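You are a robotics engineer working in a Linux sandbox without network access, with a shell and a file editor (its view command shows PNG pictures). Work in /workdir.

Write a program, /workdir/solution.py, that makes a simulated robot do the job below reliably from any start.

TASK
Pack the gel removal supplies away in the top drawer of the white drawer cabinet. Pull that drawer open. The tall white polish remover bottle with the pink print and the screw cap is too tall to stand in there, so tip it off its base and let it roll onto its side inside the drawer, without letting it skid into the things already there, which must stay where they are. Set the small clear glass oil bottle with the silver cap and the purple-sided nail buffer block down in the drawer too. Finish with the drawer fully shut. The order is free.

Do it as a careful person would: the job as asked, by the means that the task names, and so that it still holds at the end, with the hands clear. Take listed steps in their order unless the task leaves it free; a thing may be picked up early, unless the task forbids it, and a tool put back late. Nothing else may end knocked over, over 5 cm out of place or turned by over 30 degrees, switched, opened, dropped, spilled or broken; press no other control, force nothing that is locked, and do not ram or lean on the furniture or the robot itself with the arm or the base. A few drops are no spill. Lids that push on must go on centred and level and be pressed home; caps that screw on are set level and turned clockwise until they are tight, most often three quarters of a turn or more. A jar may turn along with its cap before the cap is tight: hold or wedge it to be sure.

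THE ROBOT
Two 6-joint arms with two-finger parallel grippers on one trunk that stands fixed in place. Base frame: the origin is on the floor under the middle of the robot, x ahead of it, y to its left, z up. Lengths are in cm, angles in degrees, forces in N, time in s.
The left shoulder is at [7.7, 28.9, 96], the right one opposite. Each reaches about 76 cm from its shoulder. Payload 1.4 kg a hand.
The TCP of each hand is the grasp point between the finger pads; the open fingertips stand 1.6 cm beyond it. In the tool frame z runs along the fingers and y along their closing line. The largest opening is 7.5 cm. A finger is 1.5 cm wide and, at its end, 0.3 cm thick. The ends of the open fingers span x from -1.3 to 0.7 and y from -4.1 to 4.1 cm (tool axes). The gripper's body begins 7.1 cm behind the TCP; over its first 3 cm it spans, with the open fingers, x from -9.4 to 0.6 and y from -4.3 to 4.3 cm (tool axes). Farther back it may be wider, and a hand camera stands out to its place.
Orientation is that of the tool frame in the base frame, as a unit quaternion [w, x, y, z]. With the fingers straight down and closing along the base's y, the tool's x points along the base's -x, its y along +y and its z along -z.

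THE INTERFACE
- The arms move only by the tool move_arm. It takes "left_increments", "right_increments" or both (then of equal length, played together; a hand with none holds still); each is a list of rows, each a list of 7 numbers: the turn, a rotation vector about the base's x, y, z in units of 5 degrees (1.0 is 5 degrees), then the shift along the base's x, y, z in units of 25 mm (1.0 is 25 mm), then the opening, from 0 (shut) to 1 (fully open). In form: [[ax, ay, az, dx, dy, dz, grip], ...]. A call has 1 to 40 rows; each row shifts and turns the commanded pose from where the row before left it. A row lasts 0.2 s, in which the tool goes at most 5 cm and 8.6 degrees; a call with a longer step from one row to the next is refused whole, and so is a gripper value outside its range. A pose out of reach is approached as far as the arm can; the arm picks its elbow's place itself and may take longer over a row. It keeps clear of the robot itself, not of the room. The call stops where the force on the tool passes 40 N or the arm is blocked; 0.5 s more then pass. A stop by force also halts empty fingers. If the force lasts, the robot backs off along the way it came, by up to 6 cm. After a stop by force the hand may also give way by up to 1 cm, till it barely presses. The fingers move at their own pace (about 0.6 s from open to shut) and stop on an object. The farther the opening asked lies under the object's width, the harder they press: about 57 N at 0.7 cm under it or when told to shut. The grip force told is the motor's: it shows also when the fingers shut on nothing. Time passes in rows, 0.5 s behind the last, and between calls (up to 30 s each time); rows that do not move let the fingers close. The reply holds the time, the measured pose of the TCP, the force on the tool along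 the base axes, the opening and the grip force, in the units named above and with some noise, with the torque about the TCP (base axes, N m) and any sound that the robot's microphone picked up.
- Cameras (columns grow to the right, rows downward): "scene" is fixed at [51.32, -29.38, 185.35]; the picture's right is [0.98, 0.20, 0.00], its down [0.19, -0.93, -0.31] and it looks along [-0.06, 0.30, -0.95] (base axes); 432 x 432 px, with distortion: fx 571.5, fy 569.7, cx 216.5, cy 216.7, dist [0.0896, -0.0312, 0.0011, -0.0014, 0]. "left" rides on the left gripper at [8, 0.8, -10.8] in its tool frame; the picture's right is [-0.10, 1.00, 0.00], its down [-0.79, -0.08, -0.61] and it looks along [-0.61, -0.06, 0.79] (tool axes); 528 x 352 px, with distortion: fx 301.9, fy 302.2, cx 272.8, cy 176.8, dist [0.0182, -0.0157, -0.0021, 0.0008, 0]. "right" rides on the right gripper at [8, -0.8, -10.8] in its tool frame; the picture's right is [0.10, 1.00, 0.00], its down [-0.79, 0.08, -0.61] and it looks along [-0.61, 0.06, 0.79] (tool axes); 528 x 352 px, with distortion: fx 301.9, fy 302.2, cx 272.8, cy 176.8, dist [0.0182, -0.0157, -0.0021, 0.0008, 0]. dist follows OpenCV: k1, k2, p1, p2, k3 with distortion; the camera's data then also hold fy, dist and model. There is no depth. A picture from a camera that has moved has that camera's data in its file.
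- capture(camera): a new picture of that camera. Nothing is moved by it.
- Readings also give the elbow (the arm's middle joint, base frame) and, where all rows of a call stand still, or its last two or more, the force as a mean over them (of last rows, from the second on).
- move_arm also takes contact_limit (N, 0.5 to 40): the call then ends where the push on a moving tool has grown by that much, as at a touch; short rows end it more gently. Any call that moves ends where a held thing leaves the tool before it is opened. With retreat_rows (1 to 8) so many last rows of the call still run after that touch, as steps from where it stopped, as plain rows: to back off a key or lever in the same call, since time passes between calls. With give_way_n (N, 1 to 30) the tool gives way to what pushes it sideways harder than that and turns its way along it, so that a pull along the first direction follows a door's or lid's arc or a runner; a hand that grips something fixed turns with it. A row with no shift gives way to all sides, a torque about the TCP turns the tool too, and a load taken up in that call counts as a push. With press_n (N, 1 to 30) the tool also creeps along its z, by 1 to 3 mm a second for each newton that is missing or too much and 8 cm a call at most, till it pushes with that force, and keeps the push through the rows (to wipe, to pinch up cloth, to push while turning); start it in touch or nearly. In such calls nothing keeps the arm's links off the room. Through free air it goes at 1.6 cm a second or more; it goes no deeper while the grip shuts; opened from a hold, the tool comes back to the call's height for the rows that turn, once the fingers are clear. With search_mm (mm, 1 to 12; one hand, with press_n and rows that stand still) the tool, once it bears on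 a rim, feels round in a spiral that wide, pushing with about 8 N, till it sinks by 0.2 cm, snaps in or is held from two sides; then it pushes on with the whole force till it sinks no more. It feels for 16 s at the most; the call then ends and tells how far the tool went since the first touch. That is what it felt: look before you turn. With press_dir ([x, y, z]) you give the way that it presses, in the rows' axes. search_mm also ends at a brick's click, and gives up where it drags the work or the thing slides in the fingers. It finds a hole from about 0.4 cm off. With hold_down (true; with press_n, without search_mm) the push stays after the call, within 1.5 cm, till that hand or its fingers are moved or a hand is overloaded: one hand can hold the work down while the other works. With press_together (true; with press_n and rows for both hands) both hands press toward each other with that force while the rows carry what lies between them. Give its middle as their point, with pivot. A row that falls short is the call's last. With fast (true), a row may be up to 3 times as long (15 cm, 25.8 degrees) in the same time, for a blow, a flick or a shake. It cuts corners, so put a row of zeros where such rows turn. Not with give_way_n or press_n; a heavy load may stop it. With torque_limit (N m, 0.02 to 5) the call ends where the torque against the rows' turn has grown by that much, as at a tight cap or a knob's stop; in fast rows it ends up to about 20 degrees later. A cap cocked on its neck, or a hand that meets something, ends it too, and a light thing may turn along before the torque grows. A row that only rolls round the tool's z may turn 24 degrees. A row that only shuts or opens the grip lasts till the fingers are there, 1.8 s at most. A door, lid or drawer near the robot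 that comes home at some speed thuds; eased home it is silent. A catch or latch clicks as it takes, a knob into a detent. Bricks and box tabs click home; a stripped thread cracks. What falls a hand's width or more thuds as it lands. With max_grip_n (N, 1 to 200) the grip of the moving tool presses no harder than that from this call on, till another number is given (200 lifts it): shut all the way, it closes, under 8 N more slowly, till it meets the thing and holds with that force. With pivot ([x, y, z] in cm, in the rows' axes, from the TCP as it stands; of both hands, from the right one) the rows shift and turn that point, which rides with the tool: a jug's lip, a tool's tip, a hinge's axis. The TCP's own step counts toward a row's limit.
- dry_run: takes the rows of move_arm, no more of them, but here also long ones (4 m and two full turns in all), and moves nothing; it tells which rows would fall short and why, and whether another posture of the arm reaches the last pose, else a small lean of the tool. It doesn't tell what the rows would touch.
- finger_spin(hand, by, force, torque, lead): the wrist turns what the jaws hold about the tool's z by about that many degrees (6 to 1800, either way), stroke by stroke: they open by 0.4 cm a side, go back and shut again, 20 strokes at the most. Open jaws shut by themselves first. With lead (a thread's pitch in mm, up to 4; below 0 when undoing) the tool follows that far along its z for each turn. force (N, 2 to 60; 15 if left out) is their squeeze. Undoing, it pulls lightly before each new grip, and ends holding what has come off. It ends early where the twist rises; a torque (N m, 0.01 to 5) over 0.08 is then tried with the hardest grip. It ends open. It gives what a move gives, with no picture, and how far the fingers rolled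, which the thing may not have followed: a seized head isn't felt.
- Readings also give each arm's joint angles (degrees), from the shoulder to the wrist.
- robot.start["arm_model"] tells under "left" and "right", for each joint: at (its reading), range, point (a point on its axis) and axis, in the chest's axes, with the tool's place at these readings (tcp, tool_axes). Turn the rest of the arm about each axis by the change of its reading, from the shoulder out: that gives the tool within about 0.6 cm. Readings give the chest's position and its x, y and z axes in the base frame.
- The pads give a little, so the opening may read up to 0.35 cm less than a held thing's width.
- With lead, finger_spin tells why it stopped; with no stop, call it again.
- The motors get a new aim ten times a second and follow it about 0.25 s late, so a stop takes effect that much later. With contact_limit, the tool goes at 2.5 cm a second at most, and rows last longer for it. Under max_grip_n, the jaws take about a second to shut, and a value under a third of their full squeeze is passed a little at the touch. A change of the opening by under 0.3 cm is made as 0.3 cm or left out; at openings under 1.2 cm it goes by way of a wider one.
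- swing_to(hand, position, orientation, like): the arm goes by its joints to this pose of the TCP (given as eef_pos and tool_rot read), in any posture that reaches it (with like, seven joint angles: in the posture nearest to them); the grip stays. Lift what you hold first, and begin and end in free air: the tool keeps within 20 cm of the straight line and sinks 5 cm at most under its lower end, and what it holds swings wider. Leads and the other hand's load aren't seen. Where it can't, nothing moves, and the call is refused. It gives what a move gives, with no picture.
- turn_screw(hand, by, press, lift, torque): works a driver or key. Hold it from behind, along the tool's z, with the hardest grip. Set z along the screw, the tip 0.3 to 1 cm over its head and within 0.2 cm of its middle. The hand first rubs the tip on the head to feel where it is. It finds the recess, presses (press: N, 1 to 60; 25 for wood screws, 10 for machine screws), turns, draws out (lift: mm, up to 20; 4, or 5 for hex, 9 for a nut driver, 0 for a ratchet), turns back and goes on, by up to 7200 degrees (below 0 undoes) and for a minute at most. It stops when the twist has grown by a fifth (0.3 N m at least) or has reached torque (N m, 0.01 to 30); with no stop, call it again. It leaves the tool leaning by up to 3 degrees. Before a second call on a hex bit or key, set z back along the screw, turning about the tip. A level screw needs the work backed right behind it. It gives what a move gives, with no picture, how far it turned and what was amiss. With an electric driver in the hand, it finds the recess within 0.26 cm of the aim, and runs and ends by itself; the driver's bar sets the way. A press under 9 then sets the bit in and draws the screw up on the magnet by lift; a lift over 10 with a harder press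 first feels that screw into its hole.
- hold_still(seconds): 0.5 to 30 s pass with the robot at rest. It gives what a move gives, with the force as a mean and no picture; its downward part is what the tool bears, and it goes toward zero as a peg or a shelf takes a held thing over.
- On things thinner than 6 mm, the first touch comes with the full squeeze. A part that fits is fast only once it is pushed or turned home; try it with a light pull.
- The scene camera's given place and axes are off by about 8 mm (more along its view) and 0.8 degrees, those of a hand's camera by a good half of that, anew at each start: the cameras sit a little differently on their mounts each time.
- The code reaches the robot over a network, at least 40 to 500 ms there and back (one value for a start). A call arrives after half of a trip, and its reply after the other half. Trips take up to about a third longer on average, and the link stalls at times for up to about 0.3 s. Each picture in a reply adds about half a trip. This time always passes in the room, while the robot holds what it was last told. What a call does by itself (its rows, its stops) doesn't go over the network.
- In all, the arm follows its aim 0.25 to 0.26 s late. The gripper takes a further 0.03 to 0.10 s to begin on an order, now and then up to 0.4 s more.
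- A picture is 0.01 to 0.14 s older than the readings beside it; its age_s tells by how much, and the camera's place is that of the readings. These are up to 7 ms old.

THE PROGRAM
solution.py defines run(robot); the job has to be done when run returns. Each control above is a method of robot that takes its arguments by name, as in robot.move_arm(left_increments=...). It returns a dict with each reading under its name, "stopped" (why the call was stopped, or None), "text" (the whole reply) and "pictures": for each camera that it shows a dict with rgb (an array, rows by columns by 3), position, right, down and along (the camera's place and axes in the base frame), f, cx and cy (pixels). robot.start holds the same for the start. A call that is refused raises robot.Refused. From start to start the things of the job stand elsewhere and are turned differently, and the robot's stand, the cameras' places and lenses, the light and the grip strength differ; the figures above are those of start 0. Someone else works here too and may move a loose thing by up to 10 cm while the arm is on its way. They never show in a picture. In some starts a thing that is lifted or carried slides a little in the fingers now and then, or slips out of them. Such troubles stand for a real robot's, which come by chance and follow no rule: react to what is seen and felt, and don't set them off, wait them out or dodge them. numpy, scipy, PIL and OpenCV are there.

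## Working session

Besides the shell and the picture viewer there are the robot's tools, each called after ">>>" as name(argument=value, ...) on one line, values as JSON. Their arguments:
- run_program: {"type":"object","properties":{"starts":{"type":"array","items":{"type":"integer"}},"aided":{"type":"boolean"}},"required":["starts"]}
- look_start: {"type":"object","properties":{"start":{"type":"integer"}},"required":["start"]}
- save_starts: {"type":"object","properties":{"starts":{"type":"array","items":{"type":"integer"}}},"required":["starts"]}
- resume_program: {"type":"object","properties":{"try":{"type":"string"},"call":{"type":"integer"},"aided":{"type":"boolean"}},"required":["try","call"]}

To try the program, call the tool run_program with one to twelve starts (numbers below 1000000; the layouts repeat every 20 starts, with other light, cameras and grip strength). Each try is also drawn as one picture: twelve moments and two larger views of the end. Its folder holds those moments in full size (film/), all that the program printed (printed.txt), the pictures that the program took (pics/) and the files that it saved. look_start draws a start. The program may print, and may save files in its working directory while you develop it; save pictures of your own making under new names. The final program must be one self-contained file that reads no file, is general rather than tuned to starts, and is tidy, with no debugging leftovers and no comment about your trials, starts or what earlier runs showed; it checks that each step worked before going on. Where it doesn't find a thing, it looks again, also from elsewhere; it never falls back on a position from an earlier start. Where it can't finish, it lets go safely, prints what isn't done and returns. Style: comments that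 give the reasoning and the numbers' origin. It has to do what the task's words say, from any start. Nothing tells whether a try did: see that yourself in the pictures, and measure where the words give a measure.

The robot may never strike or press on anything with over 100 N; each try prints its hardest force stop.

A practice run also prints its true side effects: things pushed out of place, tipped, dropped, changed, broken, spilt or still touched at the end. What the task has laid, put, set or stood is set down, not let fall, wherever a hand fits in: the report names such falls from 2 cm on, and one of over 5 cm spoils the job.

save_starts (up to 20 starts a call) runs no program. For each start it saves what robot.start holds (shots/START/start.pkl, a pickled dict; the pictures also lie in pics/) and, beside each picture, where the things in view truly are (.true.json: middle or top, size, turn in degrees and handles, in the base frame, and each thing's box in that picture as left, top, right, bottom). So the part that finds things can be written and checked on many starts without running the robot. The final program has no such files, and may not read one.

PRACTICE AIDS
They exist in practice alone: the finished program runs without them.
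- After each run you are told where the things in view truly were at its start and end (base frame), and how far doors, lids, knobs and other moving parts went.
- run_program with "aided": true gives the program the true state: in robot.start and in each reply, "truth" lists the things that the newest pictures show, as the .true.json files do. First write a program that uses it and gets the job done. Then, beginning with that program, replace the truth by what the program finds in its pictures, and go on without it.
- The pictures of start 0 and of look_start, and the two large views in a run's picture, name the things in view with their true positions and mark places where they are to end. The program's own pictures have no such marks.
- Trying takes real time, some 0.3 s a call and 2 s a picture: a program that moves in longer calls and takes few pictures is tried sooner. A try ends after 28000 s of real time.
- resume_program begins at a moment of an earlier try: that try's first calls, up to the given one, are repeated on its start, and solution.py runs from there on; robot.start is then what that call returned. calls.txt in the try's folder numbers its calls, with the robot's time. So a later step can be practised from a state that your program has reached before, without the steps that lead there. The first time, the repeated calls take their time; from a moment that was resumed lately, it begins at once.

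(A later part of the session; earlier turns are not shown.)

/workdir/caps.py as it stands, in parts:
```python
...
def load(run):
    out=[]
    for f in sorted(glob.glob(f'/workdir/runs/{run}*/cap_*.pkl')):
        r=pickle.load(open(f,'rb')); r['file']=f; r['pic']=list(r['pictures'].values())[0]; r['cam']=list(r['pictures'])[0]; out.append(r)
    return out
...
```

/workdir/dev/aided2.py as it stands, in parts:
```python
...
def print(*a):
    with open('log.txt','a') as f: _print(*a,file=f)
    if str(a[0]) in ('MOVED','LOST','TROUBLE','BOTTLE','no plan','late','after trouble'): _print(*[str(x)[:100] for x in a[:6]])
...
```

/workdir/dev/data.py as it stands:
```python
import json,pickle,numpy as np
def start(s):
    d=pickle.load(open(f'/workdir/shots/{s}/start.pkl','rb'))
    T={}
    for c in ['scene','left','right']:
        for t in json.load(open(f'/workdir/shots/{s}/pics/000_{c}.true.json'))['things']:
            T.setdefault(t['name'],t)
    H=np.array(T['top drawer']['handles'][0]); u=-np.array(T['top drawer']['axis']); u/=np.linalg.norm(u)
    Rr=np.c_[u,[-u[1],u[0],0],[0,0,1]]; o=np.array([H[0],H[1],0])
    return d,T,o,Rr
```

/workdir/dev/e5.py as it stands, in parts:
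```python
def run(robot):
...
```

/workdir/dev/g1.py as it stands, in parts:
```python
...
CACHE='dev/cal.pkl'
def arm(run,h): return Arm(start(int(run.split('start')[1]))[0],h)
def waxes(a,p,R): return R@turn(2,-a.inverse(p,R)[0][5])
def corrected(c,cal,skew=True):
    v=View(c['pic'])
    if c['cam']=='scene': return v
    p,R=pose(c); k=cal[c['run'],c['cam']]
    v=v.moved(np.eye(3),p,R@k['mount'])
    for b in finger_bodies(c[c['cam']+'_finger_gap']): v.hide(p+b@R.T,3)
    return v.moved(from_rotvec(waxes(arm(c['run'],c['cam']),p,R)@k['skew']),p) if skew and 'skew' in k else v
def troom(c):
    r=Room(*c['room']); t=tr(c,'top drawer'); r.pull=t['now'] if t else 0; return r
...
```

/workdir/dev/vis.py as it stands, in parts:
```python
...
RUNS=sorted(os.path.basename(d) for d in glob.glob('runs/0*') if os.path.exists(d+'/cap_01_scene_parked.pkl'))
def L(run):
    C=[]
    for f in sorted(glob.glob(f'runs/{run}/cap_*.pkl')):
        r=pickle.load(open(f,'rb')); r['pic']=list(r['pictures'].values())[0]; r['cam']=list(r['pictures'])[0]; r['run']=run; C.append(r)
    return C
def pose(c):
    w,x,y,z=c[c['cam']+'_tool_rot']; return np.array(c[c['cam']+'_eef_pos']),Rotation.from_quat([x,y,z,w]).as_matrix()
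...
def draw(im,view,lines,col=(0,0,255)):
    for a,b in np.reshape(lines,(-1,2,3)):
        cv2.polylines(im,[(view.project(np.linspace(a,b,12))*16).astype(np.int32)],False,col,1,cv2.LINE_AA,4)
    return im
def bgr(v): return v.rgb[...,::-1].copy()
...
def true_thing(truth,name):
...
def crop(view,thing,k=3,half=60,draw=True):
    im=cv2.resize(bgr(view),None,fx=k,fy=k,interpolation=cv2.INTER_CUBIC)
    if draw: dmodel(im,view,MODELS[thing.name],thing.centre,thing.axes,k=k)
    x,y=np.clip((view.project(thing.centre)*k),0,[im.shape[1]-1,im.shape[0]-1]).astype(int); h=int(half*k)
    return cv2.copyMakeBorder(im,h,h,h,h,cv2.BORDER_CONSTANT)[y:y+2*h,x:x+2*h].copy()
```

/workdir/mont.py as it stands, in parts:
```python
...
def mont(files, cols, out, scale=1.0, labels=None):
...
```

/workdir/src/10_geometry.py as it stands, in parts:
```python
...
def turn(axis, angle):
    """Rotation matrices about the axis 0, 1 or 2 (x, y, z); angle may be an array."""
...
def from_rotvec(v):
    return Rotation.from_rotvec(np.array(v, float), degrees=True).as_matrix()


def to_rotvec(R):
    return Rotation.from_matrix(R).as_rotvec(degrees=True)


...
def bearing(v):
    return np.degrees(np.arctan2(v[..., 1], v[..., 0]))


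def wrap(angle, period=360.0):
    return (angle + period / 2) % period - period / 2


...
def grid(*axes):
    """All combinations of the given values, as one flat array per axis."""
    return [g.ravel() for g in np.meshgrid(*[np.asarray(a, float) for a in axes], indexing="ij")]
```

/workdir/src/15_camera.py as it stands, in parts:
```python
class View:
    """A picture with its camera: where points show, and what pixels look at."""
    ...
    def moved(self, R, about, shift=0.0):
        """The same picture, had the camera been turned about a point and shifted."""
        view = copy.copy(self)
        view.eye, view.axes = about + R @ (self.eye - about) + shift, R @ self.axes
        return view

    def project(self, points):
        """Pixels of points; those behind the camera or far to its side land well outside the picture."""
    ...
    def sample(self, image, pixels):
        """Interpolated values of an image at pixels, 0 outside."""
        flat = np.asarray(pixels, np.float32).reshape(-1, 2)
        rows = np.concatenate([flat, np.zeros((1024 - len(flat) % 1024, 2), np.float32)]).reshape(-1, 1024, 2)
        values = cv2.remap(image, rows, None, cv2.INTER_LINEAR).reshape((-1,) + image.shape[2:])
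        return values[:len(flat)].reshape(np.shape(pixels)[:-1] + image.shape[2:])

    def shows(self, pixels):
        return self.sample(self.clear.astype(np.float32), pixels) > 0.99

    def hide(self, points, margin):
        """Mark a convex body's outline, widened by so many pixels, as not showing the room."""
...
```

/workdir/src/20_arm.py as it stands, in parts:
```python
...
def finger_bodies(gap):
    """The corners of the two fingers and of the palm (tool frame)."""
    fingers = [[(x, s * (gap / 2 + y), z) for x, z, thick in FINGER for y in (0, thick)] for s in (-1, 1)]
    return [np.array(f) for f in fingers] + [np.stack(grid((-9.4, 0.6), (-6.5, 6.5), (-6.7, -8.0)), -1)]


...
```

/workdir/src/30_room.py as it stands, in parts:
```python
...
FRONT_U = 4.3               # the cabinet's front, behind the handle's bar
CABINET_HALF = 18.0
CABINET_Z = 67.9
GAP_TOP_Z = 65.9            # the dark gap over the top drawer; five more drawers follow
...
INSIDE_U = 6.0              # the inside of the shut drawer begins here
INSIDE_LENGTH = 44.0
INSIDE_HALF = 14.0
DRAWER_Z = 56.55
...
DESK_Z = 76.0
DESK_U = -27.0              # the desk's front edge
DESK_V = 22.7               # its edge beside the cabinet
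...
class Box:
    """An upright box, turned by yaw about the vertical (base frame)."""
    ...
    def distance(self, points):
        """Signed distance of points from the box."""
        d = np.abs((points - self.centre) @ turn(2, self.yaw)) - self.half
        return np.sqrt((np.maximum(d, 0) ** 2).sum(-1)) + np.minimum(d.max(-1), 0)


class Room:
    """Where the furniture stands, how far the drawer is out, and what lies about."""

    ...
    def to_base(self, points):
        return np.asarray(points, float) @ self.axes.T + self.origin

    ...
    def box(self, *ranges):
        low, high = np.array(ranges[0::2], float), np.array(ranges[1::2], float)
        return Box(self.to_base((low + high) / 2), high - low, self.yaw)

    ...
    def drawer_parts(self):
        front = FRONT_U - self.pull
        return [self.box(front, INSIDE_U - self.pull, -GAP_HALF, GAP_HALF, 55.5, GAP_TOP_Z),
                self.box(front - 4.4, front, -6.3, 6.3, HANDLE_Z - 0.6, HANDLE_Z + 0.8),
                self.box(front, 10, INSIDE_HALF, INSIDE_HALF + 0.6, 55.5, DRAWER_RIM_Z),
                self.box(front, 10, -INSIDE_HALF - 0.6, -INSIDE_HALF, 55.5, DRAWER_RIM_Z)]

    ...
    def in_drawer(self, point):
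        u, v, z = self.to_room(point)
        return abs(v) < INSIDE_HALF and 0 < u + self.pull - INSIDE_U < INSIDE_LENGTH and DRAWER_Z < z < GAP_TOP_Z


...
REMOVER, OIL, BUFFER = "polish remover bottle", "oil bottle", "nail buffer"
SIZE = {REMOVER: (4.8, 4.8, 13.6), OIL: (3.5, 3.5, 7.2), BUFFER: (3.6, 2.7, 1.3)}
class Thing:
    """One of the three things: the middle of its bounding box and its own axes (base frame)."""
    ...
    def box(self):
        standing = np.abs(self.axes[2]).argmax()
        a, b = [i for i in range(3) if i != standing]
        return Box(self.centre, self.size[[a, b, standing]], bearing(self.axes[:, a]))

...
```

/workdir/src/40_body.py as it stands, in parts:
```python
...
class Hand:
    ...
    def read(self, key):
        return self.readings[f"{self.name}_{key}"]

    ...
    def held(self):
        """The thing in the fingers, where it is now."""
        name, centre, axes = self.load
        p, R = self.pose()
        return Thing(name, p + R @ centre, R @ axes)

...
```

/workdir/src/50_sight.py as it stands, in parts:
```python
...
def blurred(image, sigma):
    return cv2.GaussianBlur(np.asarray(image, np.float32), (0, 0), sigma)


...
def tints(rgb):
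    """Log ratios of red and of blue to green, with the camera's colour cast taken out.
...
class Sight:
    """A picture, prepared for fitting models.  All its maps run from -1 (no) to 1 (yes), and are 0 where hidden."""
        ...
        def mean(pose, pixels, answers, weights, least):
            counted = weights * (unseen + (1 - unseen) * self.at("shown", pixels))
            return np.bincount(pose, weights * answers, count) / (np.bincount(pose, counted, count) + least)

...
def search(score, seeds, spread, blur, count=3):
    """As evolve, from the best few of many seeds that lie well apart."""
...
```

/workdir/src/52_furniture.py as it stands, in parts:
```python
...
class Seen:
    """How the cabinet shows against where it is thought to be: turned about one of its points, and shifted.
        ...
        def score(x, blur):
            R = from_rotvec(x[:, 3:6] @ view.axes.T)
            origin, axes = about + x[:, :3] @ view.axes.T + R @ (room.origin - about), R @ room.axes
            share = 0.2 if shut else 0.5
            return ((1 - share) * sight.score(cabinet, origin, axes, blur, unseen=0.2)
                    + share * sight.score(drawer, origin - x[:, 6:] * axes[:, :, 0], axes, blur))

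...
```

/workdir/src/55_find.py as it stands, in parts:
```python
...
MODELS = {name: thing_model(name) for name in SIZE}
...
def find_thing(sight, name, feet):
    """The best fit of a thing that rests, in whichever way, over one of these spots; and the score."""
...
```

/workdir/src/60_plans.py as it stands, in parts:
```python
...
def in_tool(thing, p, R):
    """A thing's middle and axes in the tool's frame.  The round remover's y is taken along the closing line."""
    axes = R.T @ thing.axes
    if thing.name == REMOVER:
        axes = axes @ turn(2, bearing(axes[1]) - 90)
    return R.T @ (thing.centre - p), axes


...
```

View /workdir/view/a.png

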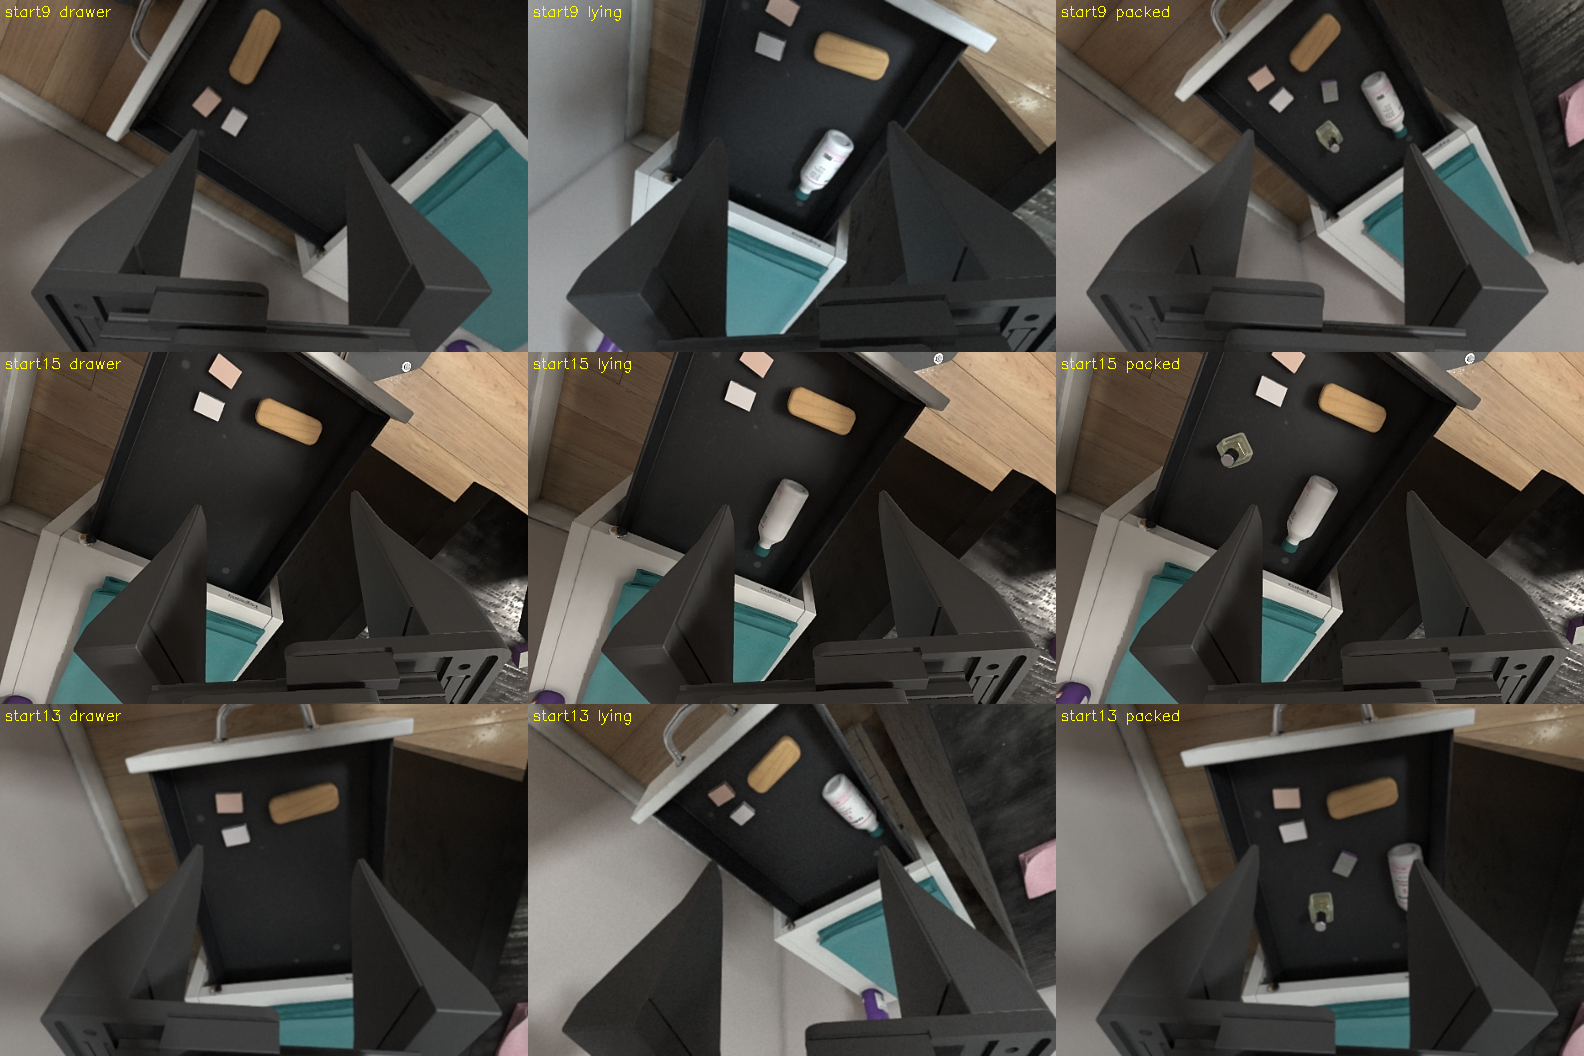

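```bash
cd /workdir && python - <<'EOF'
import re
s=open('src/55_find.py').read()
s+='''

def find_in_fingers(sight, held):
    """Where a held thing has slid to, along and about the pads (both in the tool's frame); and the score."""
    def placed(x):
        R = from_rotvec(x[:, 3:])
        return x[:, :3] + R @ held.centre, R @ held.axes

    along, out, pivot = grid(*[np.arange(-2.0, 2.1, 0.4)] * 2, range(-30, 31, 6))
    x, value = search(lambda x, blur: sight.score(MODELS[held.name], *placed(x), blur) - 3e-5 * x[:, 4] ** 2,
                      np.c_[along, 0 * out, out, 0 * out, pivot, 0 * out], (0.3, 0.15, 0.3, 1.0, 4.0, 1.5), 5.0)
    centre, axes = placed(x[None])
    return Thing(held.name, centre[0], axes[0]), value


def find_contents(view, room):
    """Boxes round whatever stands out from the open drawer's dark floor; and which parts of the floor were in sight."""
    view, cell = copy.copy(view), 0.25
    for body in room.drawer_parts()[0], room.box(FRONT_U, 30, -CABINET_HALF, CABINET_HALF, GAP_TOP_Z, CABINET_Z):
        view.hide(body.corners(), 6)
    us = np.arange(INSIDE_U + 1, INSIDE_U + INSIDE_LENGTH, cell) - room.pull
    vs = np.arange(0.5 - INSIDE_HALF, INSIDE_HALF - 0.5, cell)
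    floor = np.stack(grid(us, vs, [DRAWER_Z + 2.0]), -1).reshape(len(us), len(vs), 3)
    pixels = view.project(room.to_base(floor))
    shown = view.shows(pixels) & (floor[..., 0] < FRONT_U - 1)
    light = view.sample(blurred(view.rgb.max(-1), 1.0), pixels)
    # The floor's stains are up to 1.6 times as light as the floor; the things are at least twice as light.
    bright = np.uint8(shown & (light > 1.6 * np.median(light[shown]) + 15))
    boxes = []
    for outline in cv2.findContours(bright, cv2.RETR_EXTERNAL, cv2.CHAIN_APPROX_SIMPLE)[0]:
        if cv2.contourArea(outline) * cell ** 2 > 2.0:
            (v, u), (wide, long), angle = cv2.minAreaRect(outline)
            # A single picture tells no height; the tallest of them, the brush, is 3.5 cm high.
            middle = room.to_base([us[0] + u * cell, vs[0] + v * cell, DRAWER_Z + 1.75])
            boxes.append(Box(middle, (long * cell + 0.4, wide * cell + 0.4, 3.5), room.yaw - angle))
    return boxes, shown
'''
open('src/55_find.py','w').write(s)
s=open('src/30_room.py').read()
s=s.replace('''        return np.sqrt((np.maximum(d, 0) ** 2).sum(-1)) + np.minimum(d.max(-1), 0)
''','''        return np.sqrt((np.maximum(d, 0) ** 2).sum(-1)) + np.minimum(d.max(-1), 0)

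    def corners(self):
        return self.centre + (np.stack(grid(*[(-1, 1)] * 3), -1) * self.half) @ turn(2, self.yaw).T
''')
open('src/30_room.py','w').write(s)
s=open('src/52_furniture.py').read()
s=s.rstrip('\n')+'''

    def righted(self, view):
        """The picture with its camera put where the cabinet says it was."""
        return view.moved(self.turn.T, self.about + self.shift, -self.shift)


'''
open('src/52_furniture.py','w').write(s)
EOF
cat > dev/h3.py <<'EOF'
import sys; sys.path[:0]=['dev','.']
from g1 import *
from multiprocessing import Pool
cv2.setNumThreads(1)
cal=pickle.load(open(CACHE,'rb'))
def one(run):
    out=[]
    if (run,'left') not in cal: return out
    for c in L(run):
        if c['tag'] not in ('drawer',): continue
        v=corrected(c,cal); room=troom(c); true=room.pull
        s=Seen(v,room,(-10,0,GAP_TOP_Z),2.0,(-1.5,0,1.5),np.arange(20,42,.8)); room.pull=s.pull
        w=s.righted(v); B,shown=find_contents(w,room)
        T=[t for t in c['truth'] if 'size' in t and 'centre' in t and room.in_drawer(t['centre'])]
        msg=f"{run} {c['cam']} sc {s.score:.2f} shift {s.shift} turn {to_rotvec(s.turn)} pull {s.pull-true:.2f} cover {shown[:int((room.pull-4)/.25)].mean():.2f} n {len(B)}/{len(T)}"
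        for t in T:
            b=min(B,key=lambda b:np.linalg.norm(b.centre-t['centre'])); msg+=f" | {(b.centre-t['centre'])[:2].round(1)}"
        im=bgr(v)
        for b in B:
            k=b.corners()[1::2][[0,1,3,2]]; draw(im,w,np.stack([k,np.roll(k,1,0)],1))
        out.append((msg,im,run,[(t['name'],t['size']) for t in T]))
    return out
if __name__=='__main__':
    R=sum(Pool(2).map(one,RUNS),[])
    for r in R: print(r[0])
    print(R[0][3])
    mont([r[1] for r in R[-12:]],4,'view/a.png',.75,[r[2] for r in R[-12:]])
EOF
cat > dev/h4.py <<'EOF'
import sys; sys.path[:0]=['dev','.']
from g1 import *
from multiprocessing import Pool
cv2.setNumThreads(1)
cal=pickle.load(open(CACHE,'rb'))
def one(run):
    out=[]
    if (run,'left') not in cal: return out
    for c in L(run):
        if not c['tag'].startswith(('held_','carried_')): continue
        name={'pol':REMOVER,'oil':OIL,'nai':BUFFER}[c['tag'][-3:]]
        t=true_thing(c['truth'],name)
        if t is None: continue
        p,R=pose(c); v=View(c['pic']).moved(R.T,p,-p); v.eye=v.eye+cal[run,c['cam']]['mount']; v.hide(finger_bodies(3)[2],3)
        if c['tag'][0]=='h':
            Rt=from_rotvec(waxes(arm(run,c['cam']),p,R)@cal[run,c['cam']].get('skew',np.zeros(3)))@R
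            cen,ax=in_tool(t,p,Rt); cen[1]=0; guess=Thing(name,cen,ax)
        if guess.name!=name: continue
        t0=time.time(); f,val=find_in_fingers(Sight(v),guess)
        out.append((name,val,f.centre-guess.centre,to_rotvec(f.axes@guess.axes.T),crop(v,f,.8,125),run[9:]+c['tag'][:1],time.time()-t0))
        guess=f
    return out
if __name__=='__main__':
    R=sum(Pool(2).map(one,RUNS),[]); ims=[];lab=[]
    for name in SIZE:
      for k in 'hc':
        r=[x for x in R if x[0]==name and x[5][-1]==k]
        print(name,k,len(r),'score',np.sort([x[1] for x in r])[[0,1,2,5,-1]],'shift',np.median([x[2] for x in r],0),np.std([x[2] for x in r],0),'turn',np.median([x[3] for x in r],0),np.std([x[3] for x in r],0),'t %.1f'%r[0][6])
        for x in sorted(r,key=lambda x:x[1])[:2]+sorted(r,key=lambda x:-abs(x[3][1]))[:2]: ims.append(x[4]); lab.append('%s %.2f %.0f'%(x[5],x[1],x[3][1]))
    mont(ims,8,'view/b.png',1,lab)
EOF
export OMP_NUM_THREADS=1 OPENBLAS_NUM_THREADS=1; python dev/h3.py; python dev/h4.py
```

```text
013_start1 right sc 0.57 shift [-0.55  0.79 -0.11] turn [-0.07 -0.07  1.18] pull -0.18 cover 0.89 n 3/3 | [ 0.4 -0.1] | [0.4 0.1] | [0.1 0.2]
016_start1 right sc 0.55 shift [-0.49 -0.19 -0.25] turn [-0.37 -0.69 -0.43] pull 0.02 cover 0.88 n 3/3 | [0.2 0.1] | [0.1 0.2] | [0.2 0.2]
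016_start2 right sc 0.57 shift [-0.32 -0.3  -0.45] turn [-0.45 -0.29 -0.17] pull 0.22 cover 0.88 n 3/3 | [ 0.1 -0.1] | [0.  0.2] | [0.  0.2]
016_start3 right sc 0.51 shift [-0.61  0.46 -0.12] turn [-0.06 -0.48  0.35] pull 0.13 cover 0.91 n 3/3 | [0.1 0.1] | [0.1 0.2] | [-0.1  0.1]
017_start10 right sc 0.55 shift [-0.84 -0.42 -0.27] turn [ 0.02 -0.48 -0.66] pull -0.00 cover 0.89 n 3/3 | [0.3 0.2] | [0.1 0.3] | [0.2 0.4]
017_start11 right sc 0.50 shift [ 0.05 -0.85 -0.75] turn [-0.25  0.05 -0.64] pull 0.65 cover 0.89 n 3/3 | [-0.1  0.3] | [-0.5  0.2] | [-0.5  0.2]
017_start4 right sc 0.56 shift [-0.04 -0.99 -0.73] turn [-0.19 -0.41 -0.61] pull 0.50 cover 0.88 n 3/3 | [0.1 0.6] | [-0.3  0.5] | [-0.4  0.5]
017_start5 right sc 0.53 shift [-0.02  0.46 -0.99] turn [ 0.62 -1.21 -0.83] pull 0.39 cover 0.89 n 3/3 | [ 0.1 -1.2] | [-0.2 -1.5] | [-0.2 -1.5]
017_start6 right sc 0.58 shift [-0.58 -0.24 -0.16] turn [-0.5   0.15 -0.82] pull 0.01 cover 0.87 n 3/3 | [0.5 0. ] | [0.1 0.1] | [0.  0.1]
017_start7 right sc 0.62 shift [-0.01  0.18 -0.96] turn [-0.63  0.23 -0.66] pull 0.78 cover 0.88 n 3/3 | [-0.1 -0.1] | [-0.5 -0.4] | [-0.4 -0.2]
017_start8 right sc 0.63 shift [ 0.55 -1.83 -0.8 ] turn [ 0.09  0.28 -1.62] pull 1.04 cover 0.90 n 3/3 | [-0.3  0.6] | [-0.9  0.5] | [-0.8  0.5]
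017_start9 right sc 0.57 shift [-0.06 -1.05 -0.37] turn [-0.14 -0.71 -1.52] pull -0.02 cover 0.90 n 3/3 | [0.3 0. ] | [0.1 0.3] | [0.2 0.3]
018_start10 right sc 0.55 shift [-0.65 -0.42 -0.52] turn [ 0.13 -0.56 -0.22] pull 0.32 cover 0.88 n 3/3 | [0.1 0.1] | [-0.1  0.2] | [-0.   0.3]
018_start12 right sc 0.54 shift [-0.77 -0.64 -0.24] turn [ 0.42 -0.59 -0.71] pull 0.09 cover 0.89 n 3/3 | [0.3 0.1] | [0.1 0.4] | [0.1 0.4]
018_start13 right sc 0.61 shift [ 0.16 -0.38 -0.82] turn [-0.09  0.24 -0.26] pull 0.76 cover 0.88 n 3/3 | [-0.1  0.6] | [-0.6  0.4] | [-0.6  0.5]
018_start14 right sc 0.53 shift [ 0.29 -1.91 -0.87] turn [ 0.26  0.47 -1.17] pull 0.86 cover 0.87 n 3/3 | [-0.2  0.6] | [-0.6  0.4] | [-0.6  0.5]
018_start15 left sc 0.45 shift [ 0.04 -1.16  0.07] turn [ 0.48 -0.93 -0.69] pull 0.05 cover 0.89 n 3/3 | [-0.3  0.5] | [-0.3  0.1] | [-0.3  0.2]
018_start16 right sc 0.54 shift [-0.76  0.09  0.05] turn [-0.32 -0.46  0.13] pull -0.21 cover 0.87 n 3/3 | [0.7 0.1] | [0.3 0.2] | [0.2 0.2]
[('nail brush', [9.5, 3.6, 3.4]), ('nail buffer', [3.6, 2.6, 1.3]), ('nail buffer', [3.6, 2.6, 1.3])]
polish remover bottle h 20 score [0.33 0.47 0.49 0.52 0.61] shift [-1.05 -0.11  0.92] [0.45 0.13 0.49] turn [ 0.28  9.13 -0.26] [0.92 4.64 0.93] t 0.4
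polish remover bottle c 20 score [0.43 0.48 0.49 0.53 0.61] shift [-0.02  0.04  0.04] [0.33 0.12 0.25] turn [-0.14  0.43 -0.2 ] [0.59 3.45 0.75] t 0.3
oil bottle h 30 score [0.3  0.3  0.32 0.35 0.48] shift [-0.91  0.02  0.4 ] [0.86 0.1  1.19] turn [0.06 7.72 0.38] [0.83 8.71 1.41] t 0.3
oil bottle c 29 score [0.3  0.31 0.34 0.36 0.54] shift [-0.06  0.01  0.12] [0.86 0.13 1.17] turn [0.24 1.38 0.02] [0.72 8.52 1.08] t 0.3
nail buffer h 31 score [0.1  0.23 0.26 0.32 0.6 ] shift [-0.72  0.04  2.15] [0.75 0.58 0.9 ] turn [-0.35 19.58  0.  ] [ 1.7  14.26  1.23] t 0.2
nail buffer c 26 score [0.23 0.32 0.41 0.45 0.63] shift [-0.1  -0.01  0.56] [0.47 0.06 0.68] turn [ 0.03  1.64 -0.05] [ 0.47 11.94  0.6 ] t 0.2
```

View /workdir/view/b.png

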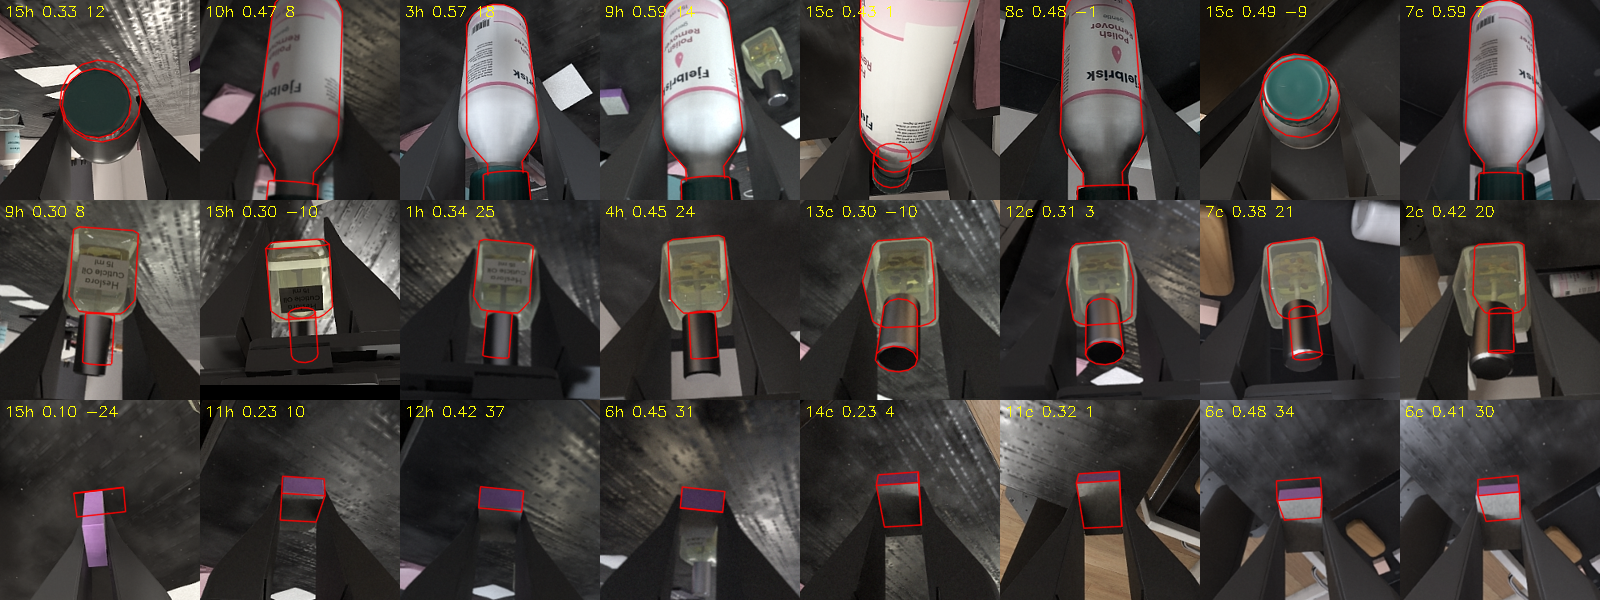

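```bash
cd /workdir && python - <<'EOF'
s=open('src/55_find.py').read()
a=s.index('def find_in_fingers'); b=s.index('def find_contents')
open('dev/in_fingers.py','w').write(s[a:b])
open('src/55_find.py','w').write(s[:a]+s[b:])
EOF
cat > dev/h5.py <<'EOF'
import sys; sys.path[:0]=['dev','.']
from g1 import *
from multiprocessing import Pool
cv2.setNumThreads(1)
cal=pickle.load(open(CACHE,'rb'))
TH={REMOVER:.46,OIL:.32,BUFFER:.35}
def one(run):
    out=[]; known={}; cont=[]
    if (run,'left') not in cal: return out
    for c in L(run):
        for name in SIZE:
            t=true_thing(c['truth'],name)
            if t: known[name]=t
        room=troom(c) if 'room' in c else None
        if c['tag']=='opened':
            pull=room.pull; cont=[Box(t['centre'],t['size'],t['yaw']) for t in c['truth'] if 'size' in t and 'centre' in t and room.in_drawer(t['centre'])]
        if not c['tag'].startswith(('pre_','pre2_','put_','pretip','lying','packed')): continue
        v=corrected(c,cal); S=Sight(v); room.pull=pull
        u,w=grid(np.arange(DESK_U+1,25,.8),np.arange(DESK_V+1,75,.8)); feet=room.to_base(np.c_[u,w,0*u+DESK_Z])
        u,w=grid(np.arange(INSIDE_U-pull+1,FRONT_U+6,.8),np.arange(-13,13.1,.8)); f2=room.to_base(np.c_[u,w,0*u+DRAWER_Z])
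        f2=f2[np.min([b.distance(f2) for b in cont],0)>1.0]; feet=np.r_[feet,f2]
        for name in SIZE:
            if name not in known: continue
            t=known[name]; t0=time.time(); f,val=find_thing(S,name,feet[np.linalg.norm(feet-t.centre,axis=1)<14]); dt=time.time()-t0
            target=c['tag'][-3:]==name[:3] or (name==REMOVER and c['tag'].startswith(('pretip','lying'))) or c['tag']=='packed'
            e=f.centre-t.centre if f else np.full(3,99.)
            dy=wrap(bearing(f.axes[:,2 if f.lying else 0])-bearing(t.axes[:,2 if f.lying else 0]),360 if f.lying else {OIL:90,BUFFER:180,REMOVER:1e-3}[name]) if f else 0
            bad=np.linalg.norm(e[:2])>(3.5 if run.endswith('15') or c['tag'] in('lying','packed') else 2.2) or abs(dy)>12 or abs(f.height-t.height)>.1
            out.append(dict(name=name,run=run,tag=c['tag'],val=val,e=e,dy=dy,dt=dt,bad=bad,target=target,im=crop(v,f or t,1,100)))
    return out
if __name__=='__main__':
    R=sum(Pool(2).map(one,RUNS),[]); ims=[];lab=[]
    pickle.dump(R,open('dev/h5.pkl','wb'))
    for tag in sorted({r['tag'] for r in R}):
      for name in SIZE:
        r=[x for x in R if x['tag']==tag and x['target'] and x['name']==name]; good=[x for x in r if not x['bad']]
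        if not good: continue
        print(tag,name[:3],len(good),'of',len(r),'err',np.median([x['e'] for x in good],0),np.std([x['e'] for x in good],0),'yaw %.1f'%np.std([x['dy'] for x in good]),'score',np.sort([x['val'] for x in good])[[0,1,2,-1]])
    for x in R:
        k='FALSE' if x['bad'] and x['val']>TH[x['name']]-.02 else 'miss' if x['target'] and (x['bad'] or x['val']<TH[x['name']]) else None
        if k: ims.append(x['im']); lab.append('%s %s %s %.2f'%(k[0],x['run'][9:],x['tag'],x['val'])); print(k,x['run'],x['tag'],x['name'][:3],'%.2f'%x['val'],x['e'],round(x['dy']))
    mont(ims[:40],8,'view/a.png',1,lab)
EOF
export OMP_NUM_THREADS=1 OPENBLAS_NUM_THREADS=1; time python dev/h5.py
```

```text
lying pol 16 of 18 err [ 0.22 -0.32 -0.18] [0.32 0.54 0.21] yaw 0.7 score [0.48 0.56 0.56 0.72]
packed pol 14 of 17 err [-0.02 -0.26 -0.27] [0.22 0.62 0.14] yaw 0.7 score [0.31 0.57 0.57 0.71]
packed oil 16 of 17 err [-0.35 -0.15  0.19] [0.24 0.64 0.17] yaw 1.3 score [0.44 0.45 0.46 0.59]
packed nai 17 of 17 err [-0.33 -0.11 -0.21] [0.27 0.56 0.09] yaw 1.0 score [0.31 0.43 0.45 0.55]
pre2_nai nai 33 of 35 err [ 0.09  0.13 -0.05] [0.59 0.66 0.32] yaw 0.9 score [0.54 0.55 0.56 0.7 ]
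pre2_oil oil 29 of 32 err [-0.03  0.23  0.29] [0.64 0.49 0.29] yaw 1.9 score [0.33 0.35 0.37 0.57]
pre2_pol pol 20 of 20 err [ 0.06 -0.22 -0.33] [0.36 0.56 0.34] yaw 0.5 score [0.46 0.49 0.51 0.66]
pre_nai nai 36 of 36 err [-0.02  0.31 -0.12] [0.6  0.67 0.29] yaw 0.8 score [0.53 0.56 0.56 0.72]
pre_oil oil 29 of 32 err [-0.01  0.37  0.35] [0.48 0.56 0.29] yaw 1.5 score [0.32 0.35 0.37 0.57]
pre_pol pol 20 of 20 err [ 0.03 -0.32 -0.36] [0.34 0.7  0.38] yaw 0.4 score [0.44 0.52 0.55 0.71]
pretip pol 17 of 18 err [-0.2  -0.29  0.32] [0.27 0.52 0.35] yaw 0.0 score [0.42 0.43 0.45 0.56]
pretip0 pol 18 of 18 err [-0.01 -0.17  0.28] [0.19 0.64 0.37] yaw 0.0 score [0.5  0.55 0.56 0.69]
put_nai nai 25 of 26 err [ 0.06  0.11 -0.02] [0.19 0.48 0.28] yaw 0.8 score [0.42 0.43 0.45 0.76]
put_oil oil 27 of 29 err [0.22 0.09 0.39] [0.44 0.53 0.47] yaw 2.0 score [0.28 0.32 0.35 0.53]
put_pol pol 20 of 20 err [ 0.15 -0.36  0.  ] [0.22 0.44 0.41] yaw 0.1 score [0.45 0.48 0.49 0.65]
miss 016_start2 packed oil 0.29 [-0.55 -1.98 -2.02] -98
FALSE 016_start3 pretip pol 0.49 [ 2.53  0.04 -0.23] 0
FALSE 016_start3 put_nai pol 0.46 [ 2.4  -0.19 -1.  ] -2
FALSE 016_start3 pre_oil oil 0.31 [ 0.54  2.88 -0.18] -1
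miss 016_start3 pre2_oil oil 0.28 [-0.67  4.67 -3.  ] 151
FALSE 017_start10 pre_nai oil 0.32 [ 2.53  5.95 -2.61] 136
FALSE 017_start10 pre2_nai oil 0.37 [ 3.73  7.25 -1.73] 142
miss 017_start11 put_oil oil 0.32 [ 1.18  0.21 -0.57] 2
miss 017_start5 put_nai nai 0.21 [ 3.33 10.06  0.11] -9
miss 017_start5 put_oil oil 0.15 [ 2.97  2.01 -0.16] 17
miss 017_start6 pre2_nai nai 0.14 [12.87  0.59  0.37] -67
miss 017_start6 packed pol 0.31 [-0.02 -0.05 -0.32] -1
miss 017_start7 lying pol 0.44 [-0.88 -1.84 -0.27] 179
FALSE 017_start7 put_nai pol 0.53 [ 2.31 -1.26 -0.39] -1
miss 017_start7 packed pol 0.04 [10.75 -8.06  4.33] 0
FALSE 017_start8 pre_nai oil 0.33 [-1.25 -0.3  -2.87] 177
miss 017_start8 pre2_nai nai 0.17 [-2.66  9.21 -0.22] -56
miss 017_start9 put_oil oil 0.28 [ 1.39  0.09 -1.26] 6
FALSE 018_start10 pre_nai oil 0.32 [ 2.5   2.68 -0.3 ] -10
FALSE 018_start10 pre2_nai oil 0.38 [ 2.5   5.72 -1.43] 147
miss 018_start13 put_pol pol 0.45 [ 0.02 -0.32  0.26] 0
FALSE 018_start13 pre2_nai oil 0.30 [-0.16 -2.01 -1.89] -116
miss 018_start13 packed pol 0.14 [-5.64 -0.89  6.07] 0
miss 018_start14 pretip pol 0.45 [-0.22 -0.8   0.73] 0
FALSE 018_start14 lying pol 0.63 [ 0.1  -1.41 -0.13] 179
FALSE 018_start14 pre_nai oil 0.36 [ 2.06  2.53 -0.54] -5
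miss 018_start15 pre_pol pol 0.44 [-0.77 -0.9   0.35] 2
FALSE 018_start15 pre_pol oil 0.35 [-4.45  2.13 -0.3 ] 7
miss 018_start15 pretip pol 0.43 [-0.7  -0.62  0.4 ] 0
FALSE 018_start15 pre2_oil oil 0.36 [-3.04  2.5   0.45] -4
FALSE 018_start15 pre_oil oil 0.36 [-3.44  1.51  0.17] -2
FALSE 018_start15 pre2_oil oil 0.31 [-3.28  1.49  0.  ] -1
FALSE 018_start15 pre_oil oil 0.36 [-3.57  1.29  0.27] -6
FALSE 018_start15 put_oil oil 0.37 [-0.71  9.24 -0.87] -2
miss 018_start15 packed nai 0.31 [ 0.51 -0.69 -0.04] 0
miss 018_start16 pretip pol 0.42 [ 0.01 -0.72  0.45] 0
miss 018_start16 packed pol 0.21 [-4.75 -0.57  4.66] 0
real	3m1.726s
user	5m27.560s
sys	0m0.646s
```

View /workdir/view/a.png

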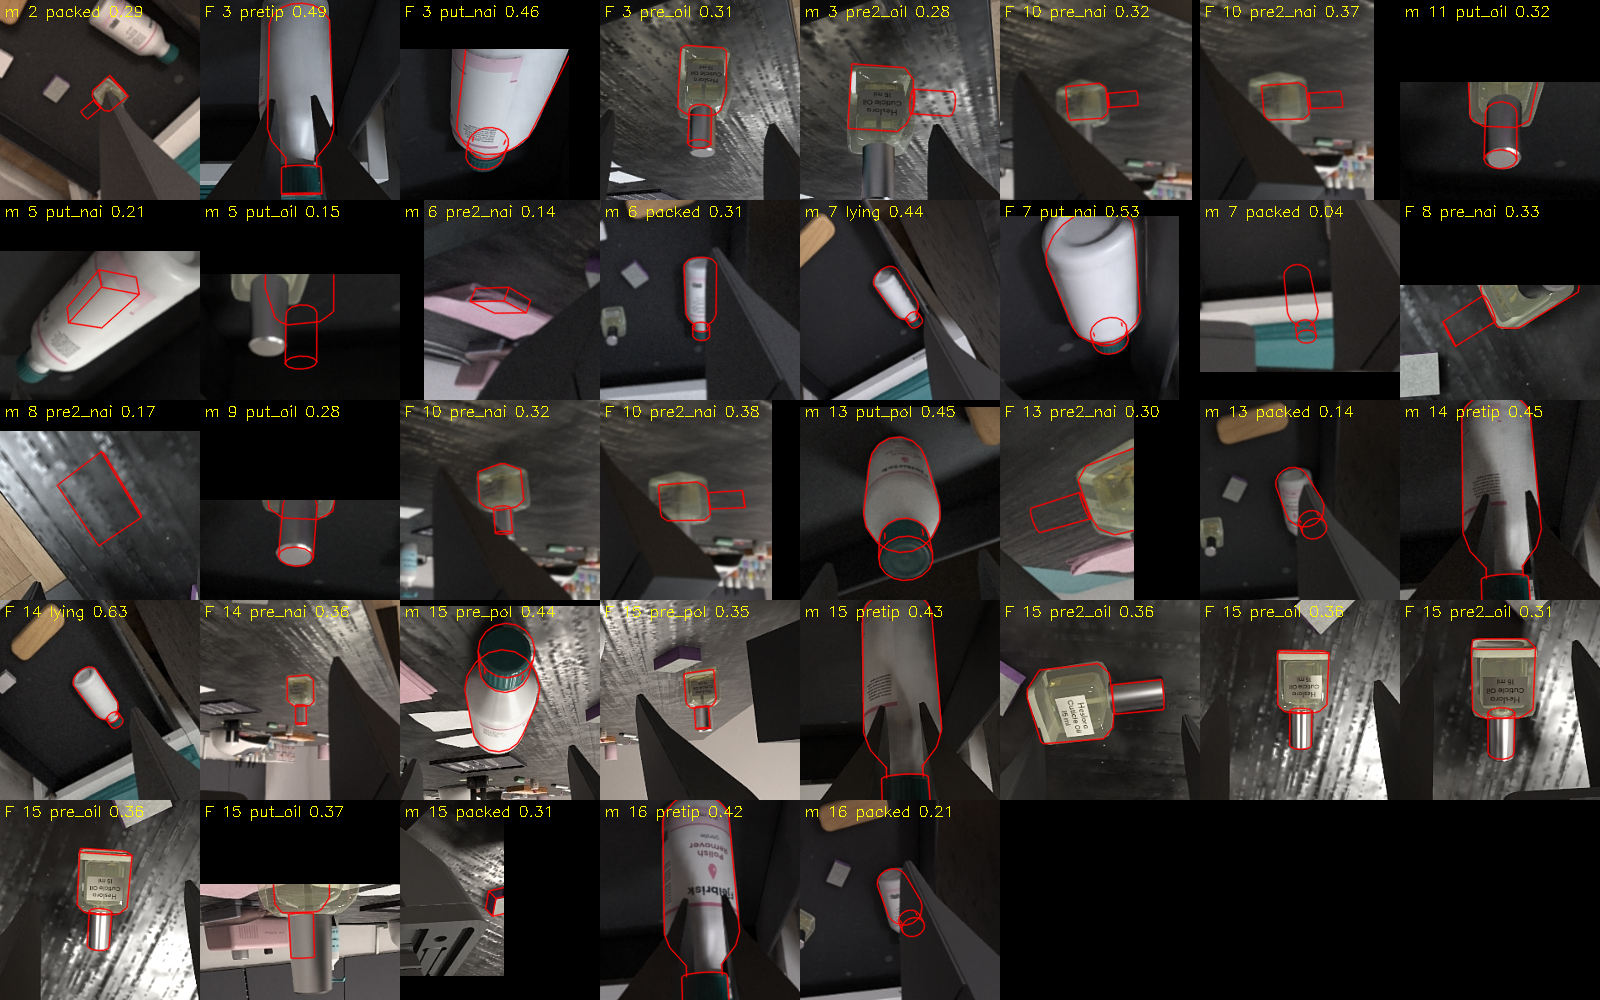

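```bash
cd /workdir && cat > dev/h6.py <<'EOF'
import sys; sys.path[:0]=['dev','.']
from g1 import *
cal=pickle.load(open(CACHE,'rb'))
ims=[];lab=[]
rows=[[],[],[],[]]
for run,tag in [('016_start3','pre_oil'),('016_start3','pre2_oil'),('017_start10','pre2_nai'),('018_start14','pre_nai'),('018_start15','pre2_oil'),('017_start9','pre2_oil'),('017_start4','pre_oil'),('016_start2','packed')]:
    c=[c for c in L(run) if c['tag']==tag][0]; v=corrected(c,cal); t=true_thing(c['truth'],OIL); S=Sight(v)
    red,blue=tints(v.rgb)
    for k,im in enumerate((v.rgb,np.clip(128+np.dstack([red*600,red*0,blue*400]),0,255),np.repeat(127+127*S.maps['olive',0][...,None],3,-1),np.repeat(255*np.linalg.norm(S.maps['edge',0],axis=-1)[...,None],3,-1))):
        w=copy.copy(v); w.rgb=np.uint8(np.clip(im,0,255)); rows[k].append(crop(w,t,1.25,80,False))
    lab.append(run[9:]+tag)
mont(sum(rows,[]),8,'view/a.png',1,lab+['']*24)
EOF
python dev/h6.py
```

```text
(no output)
```

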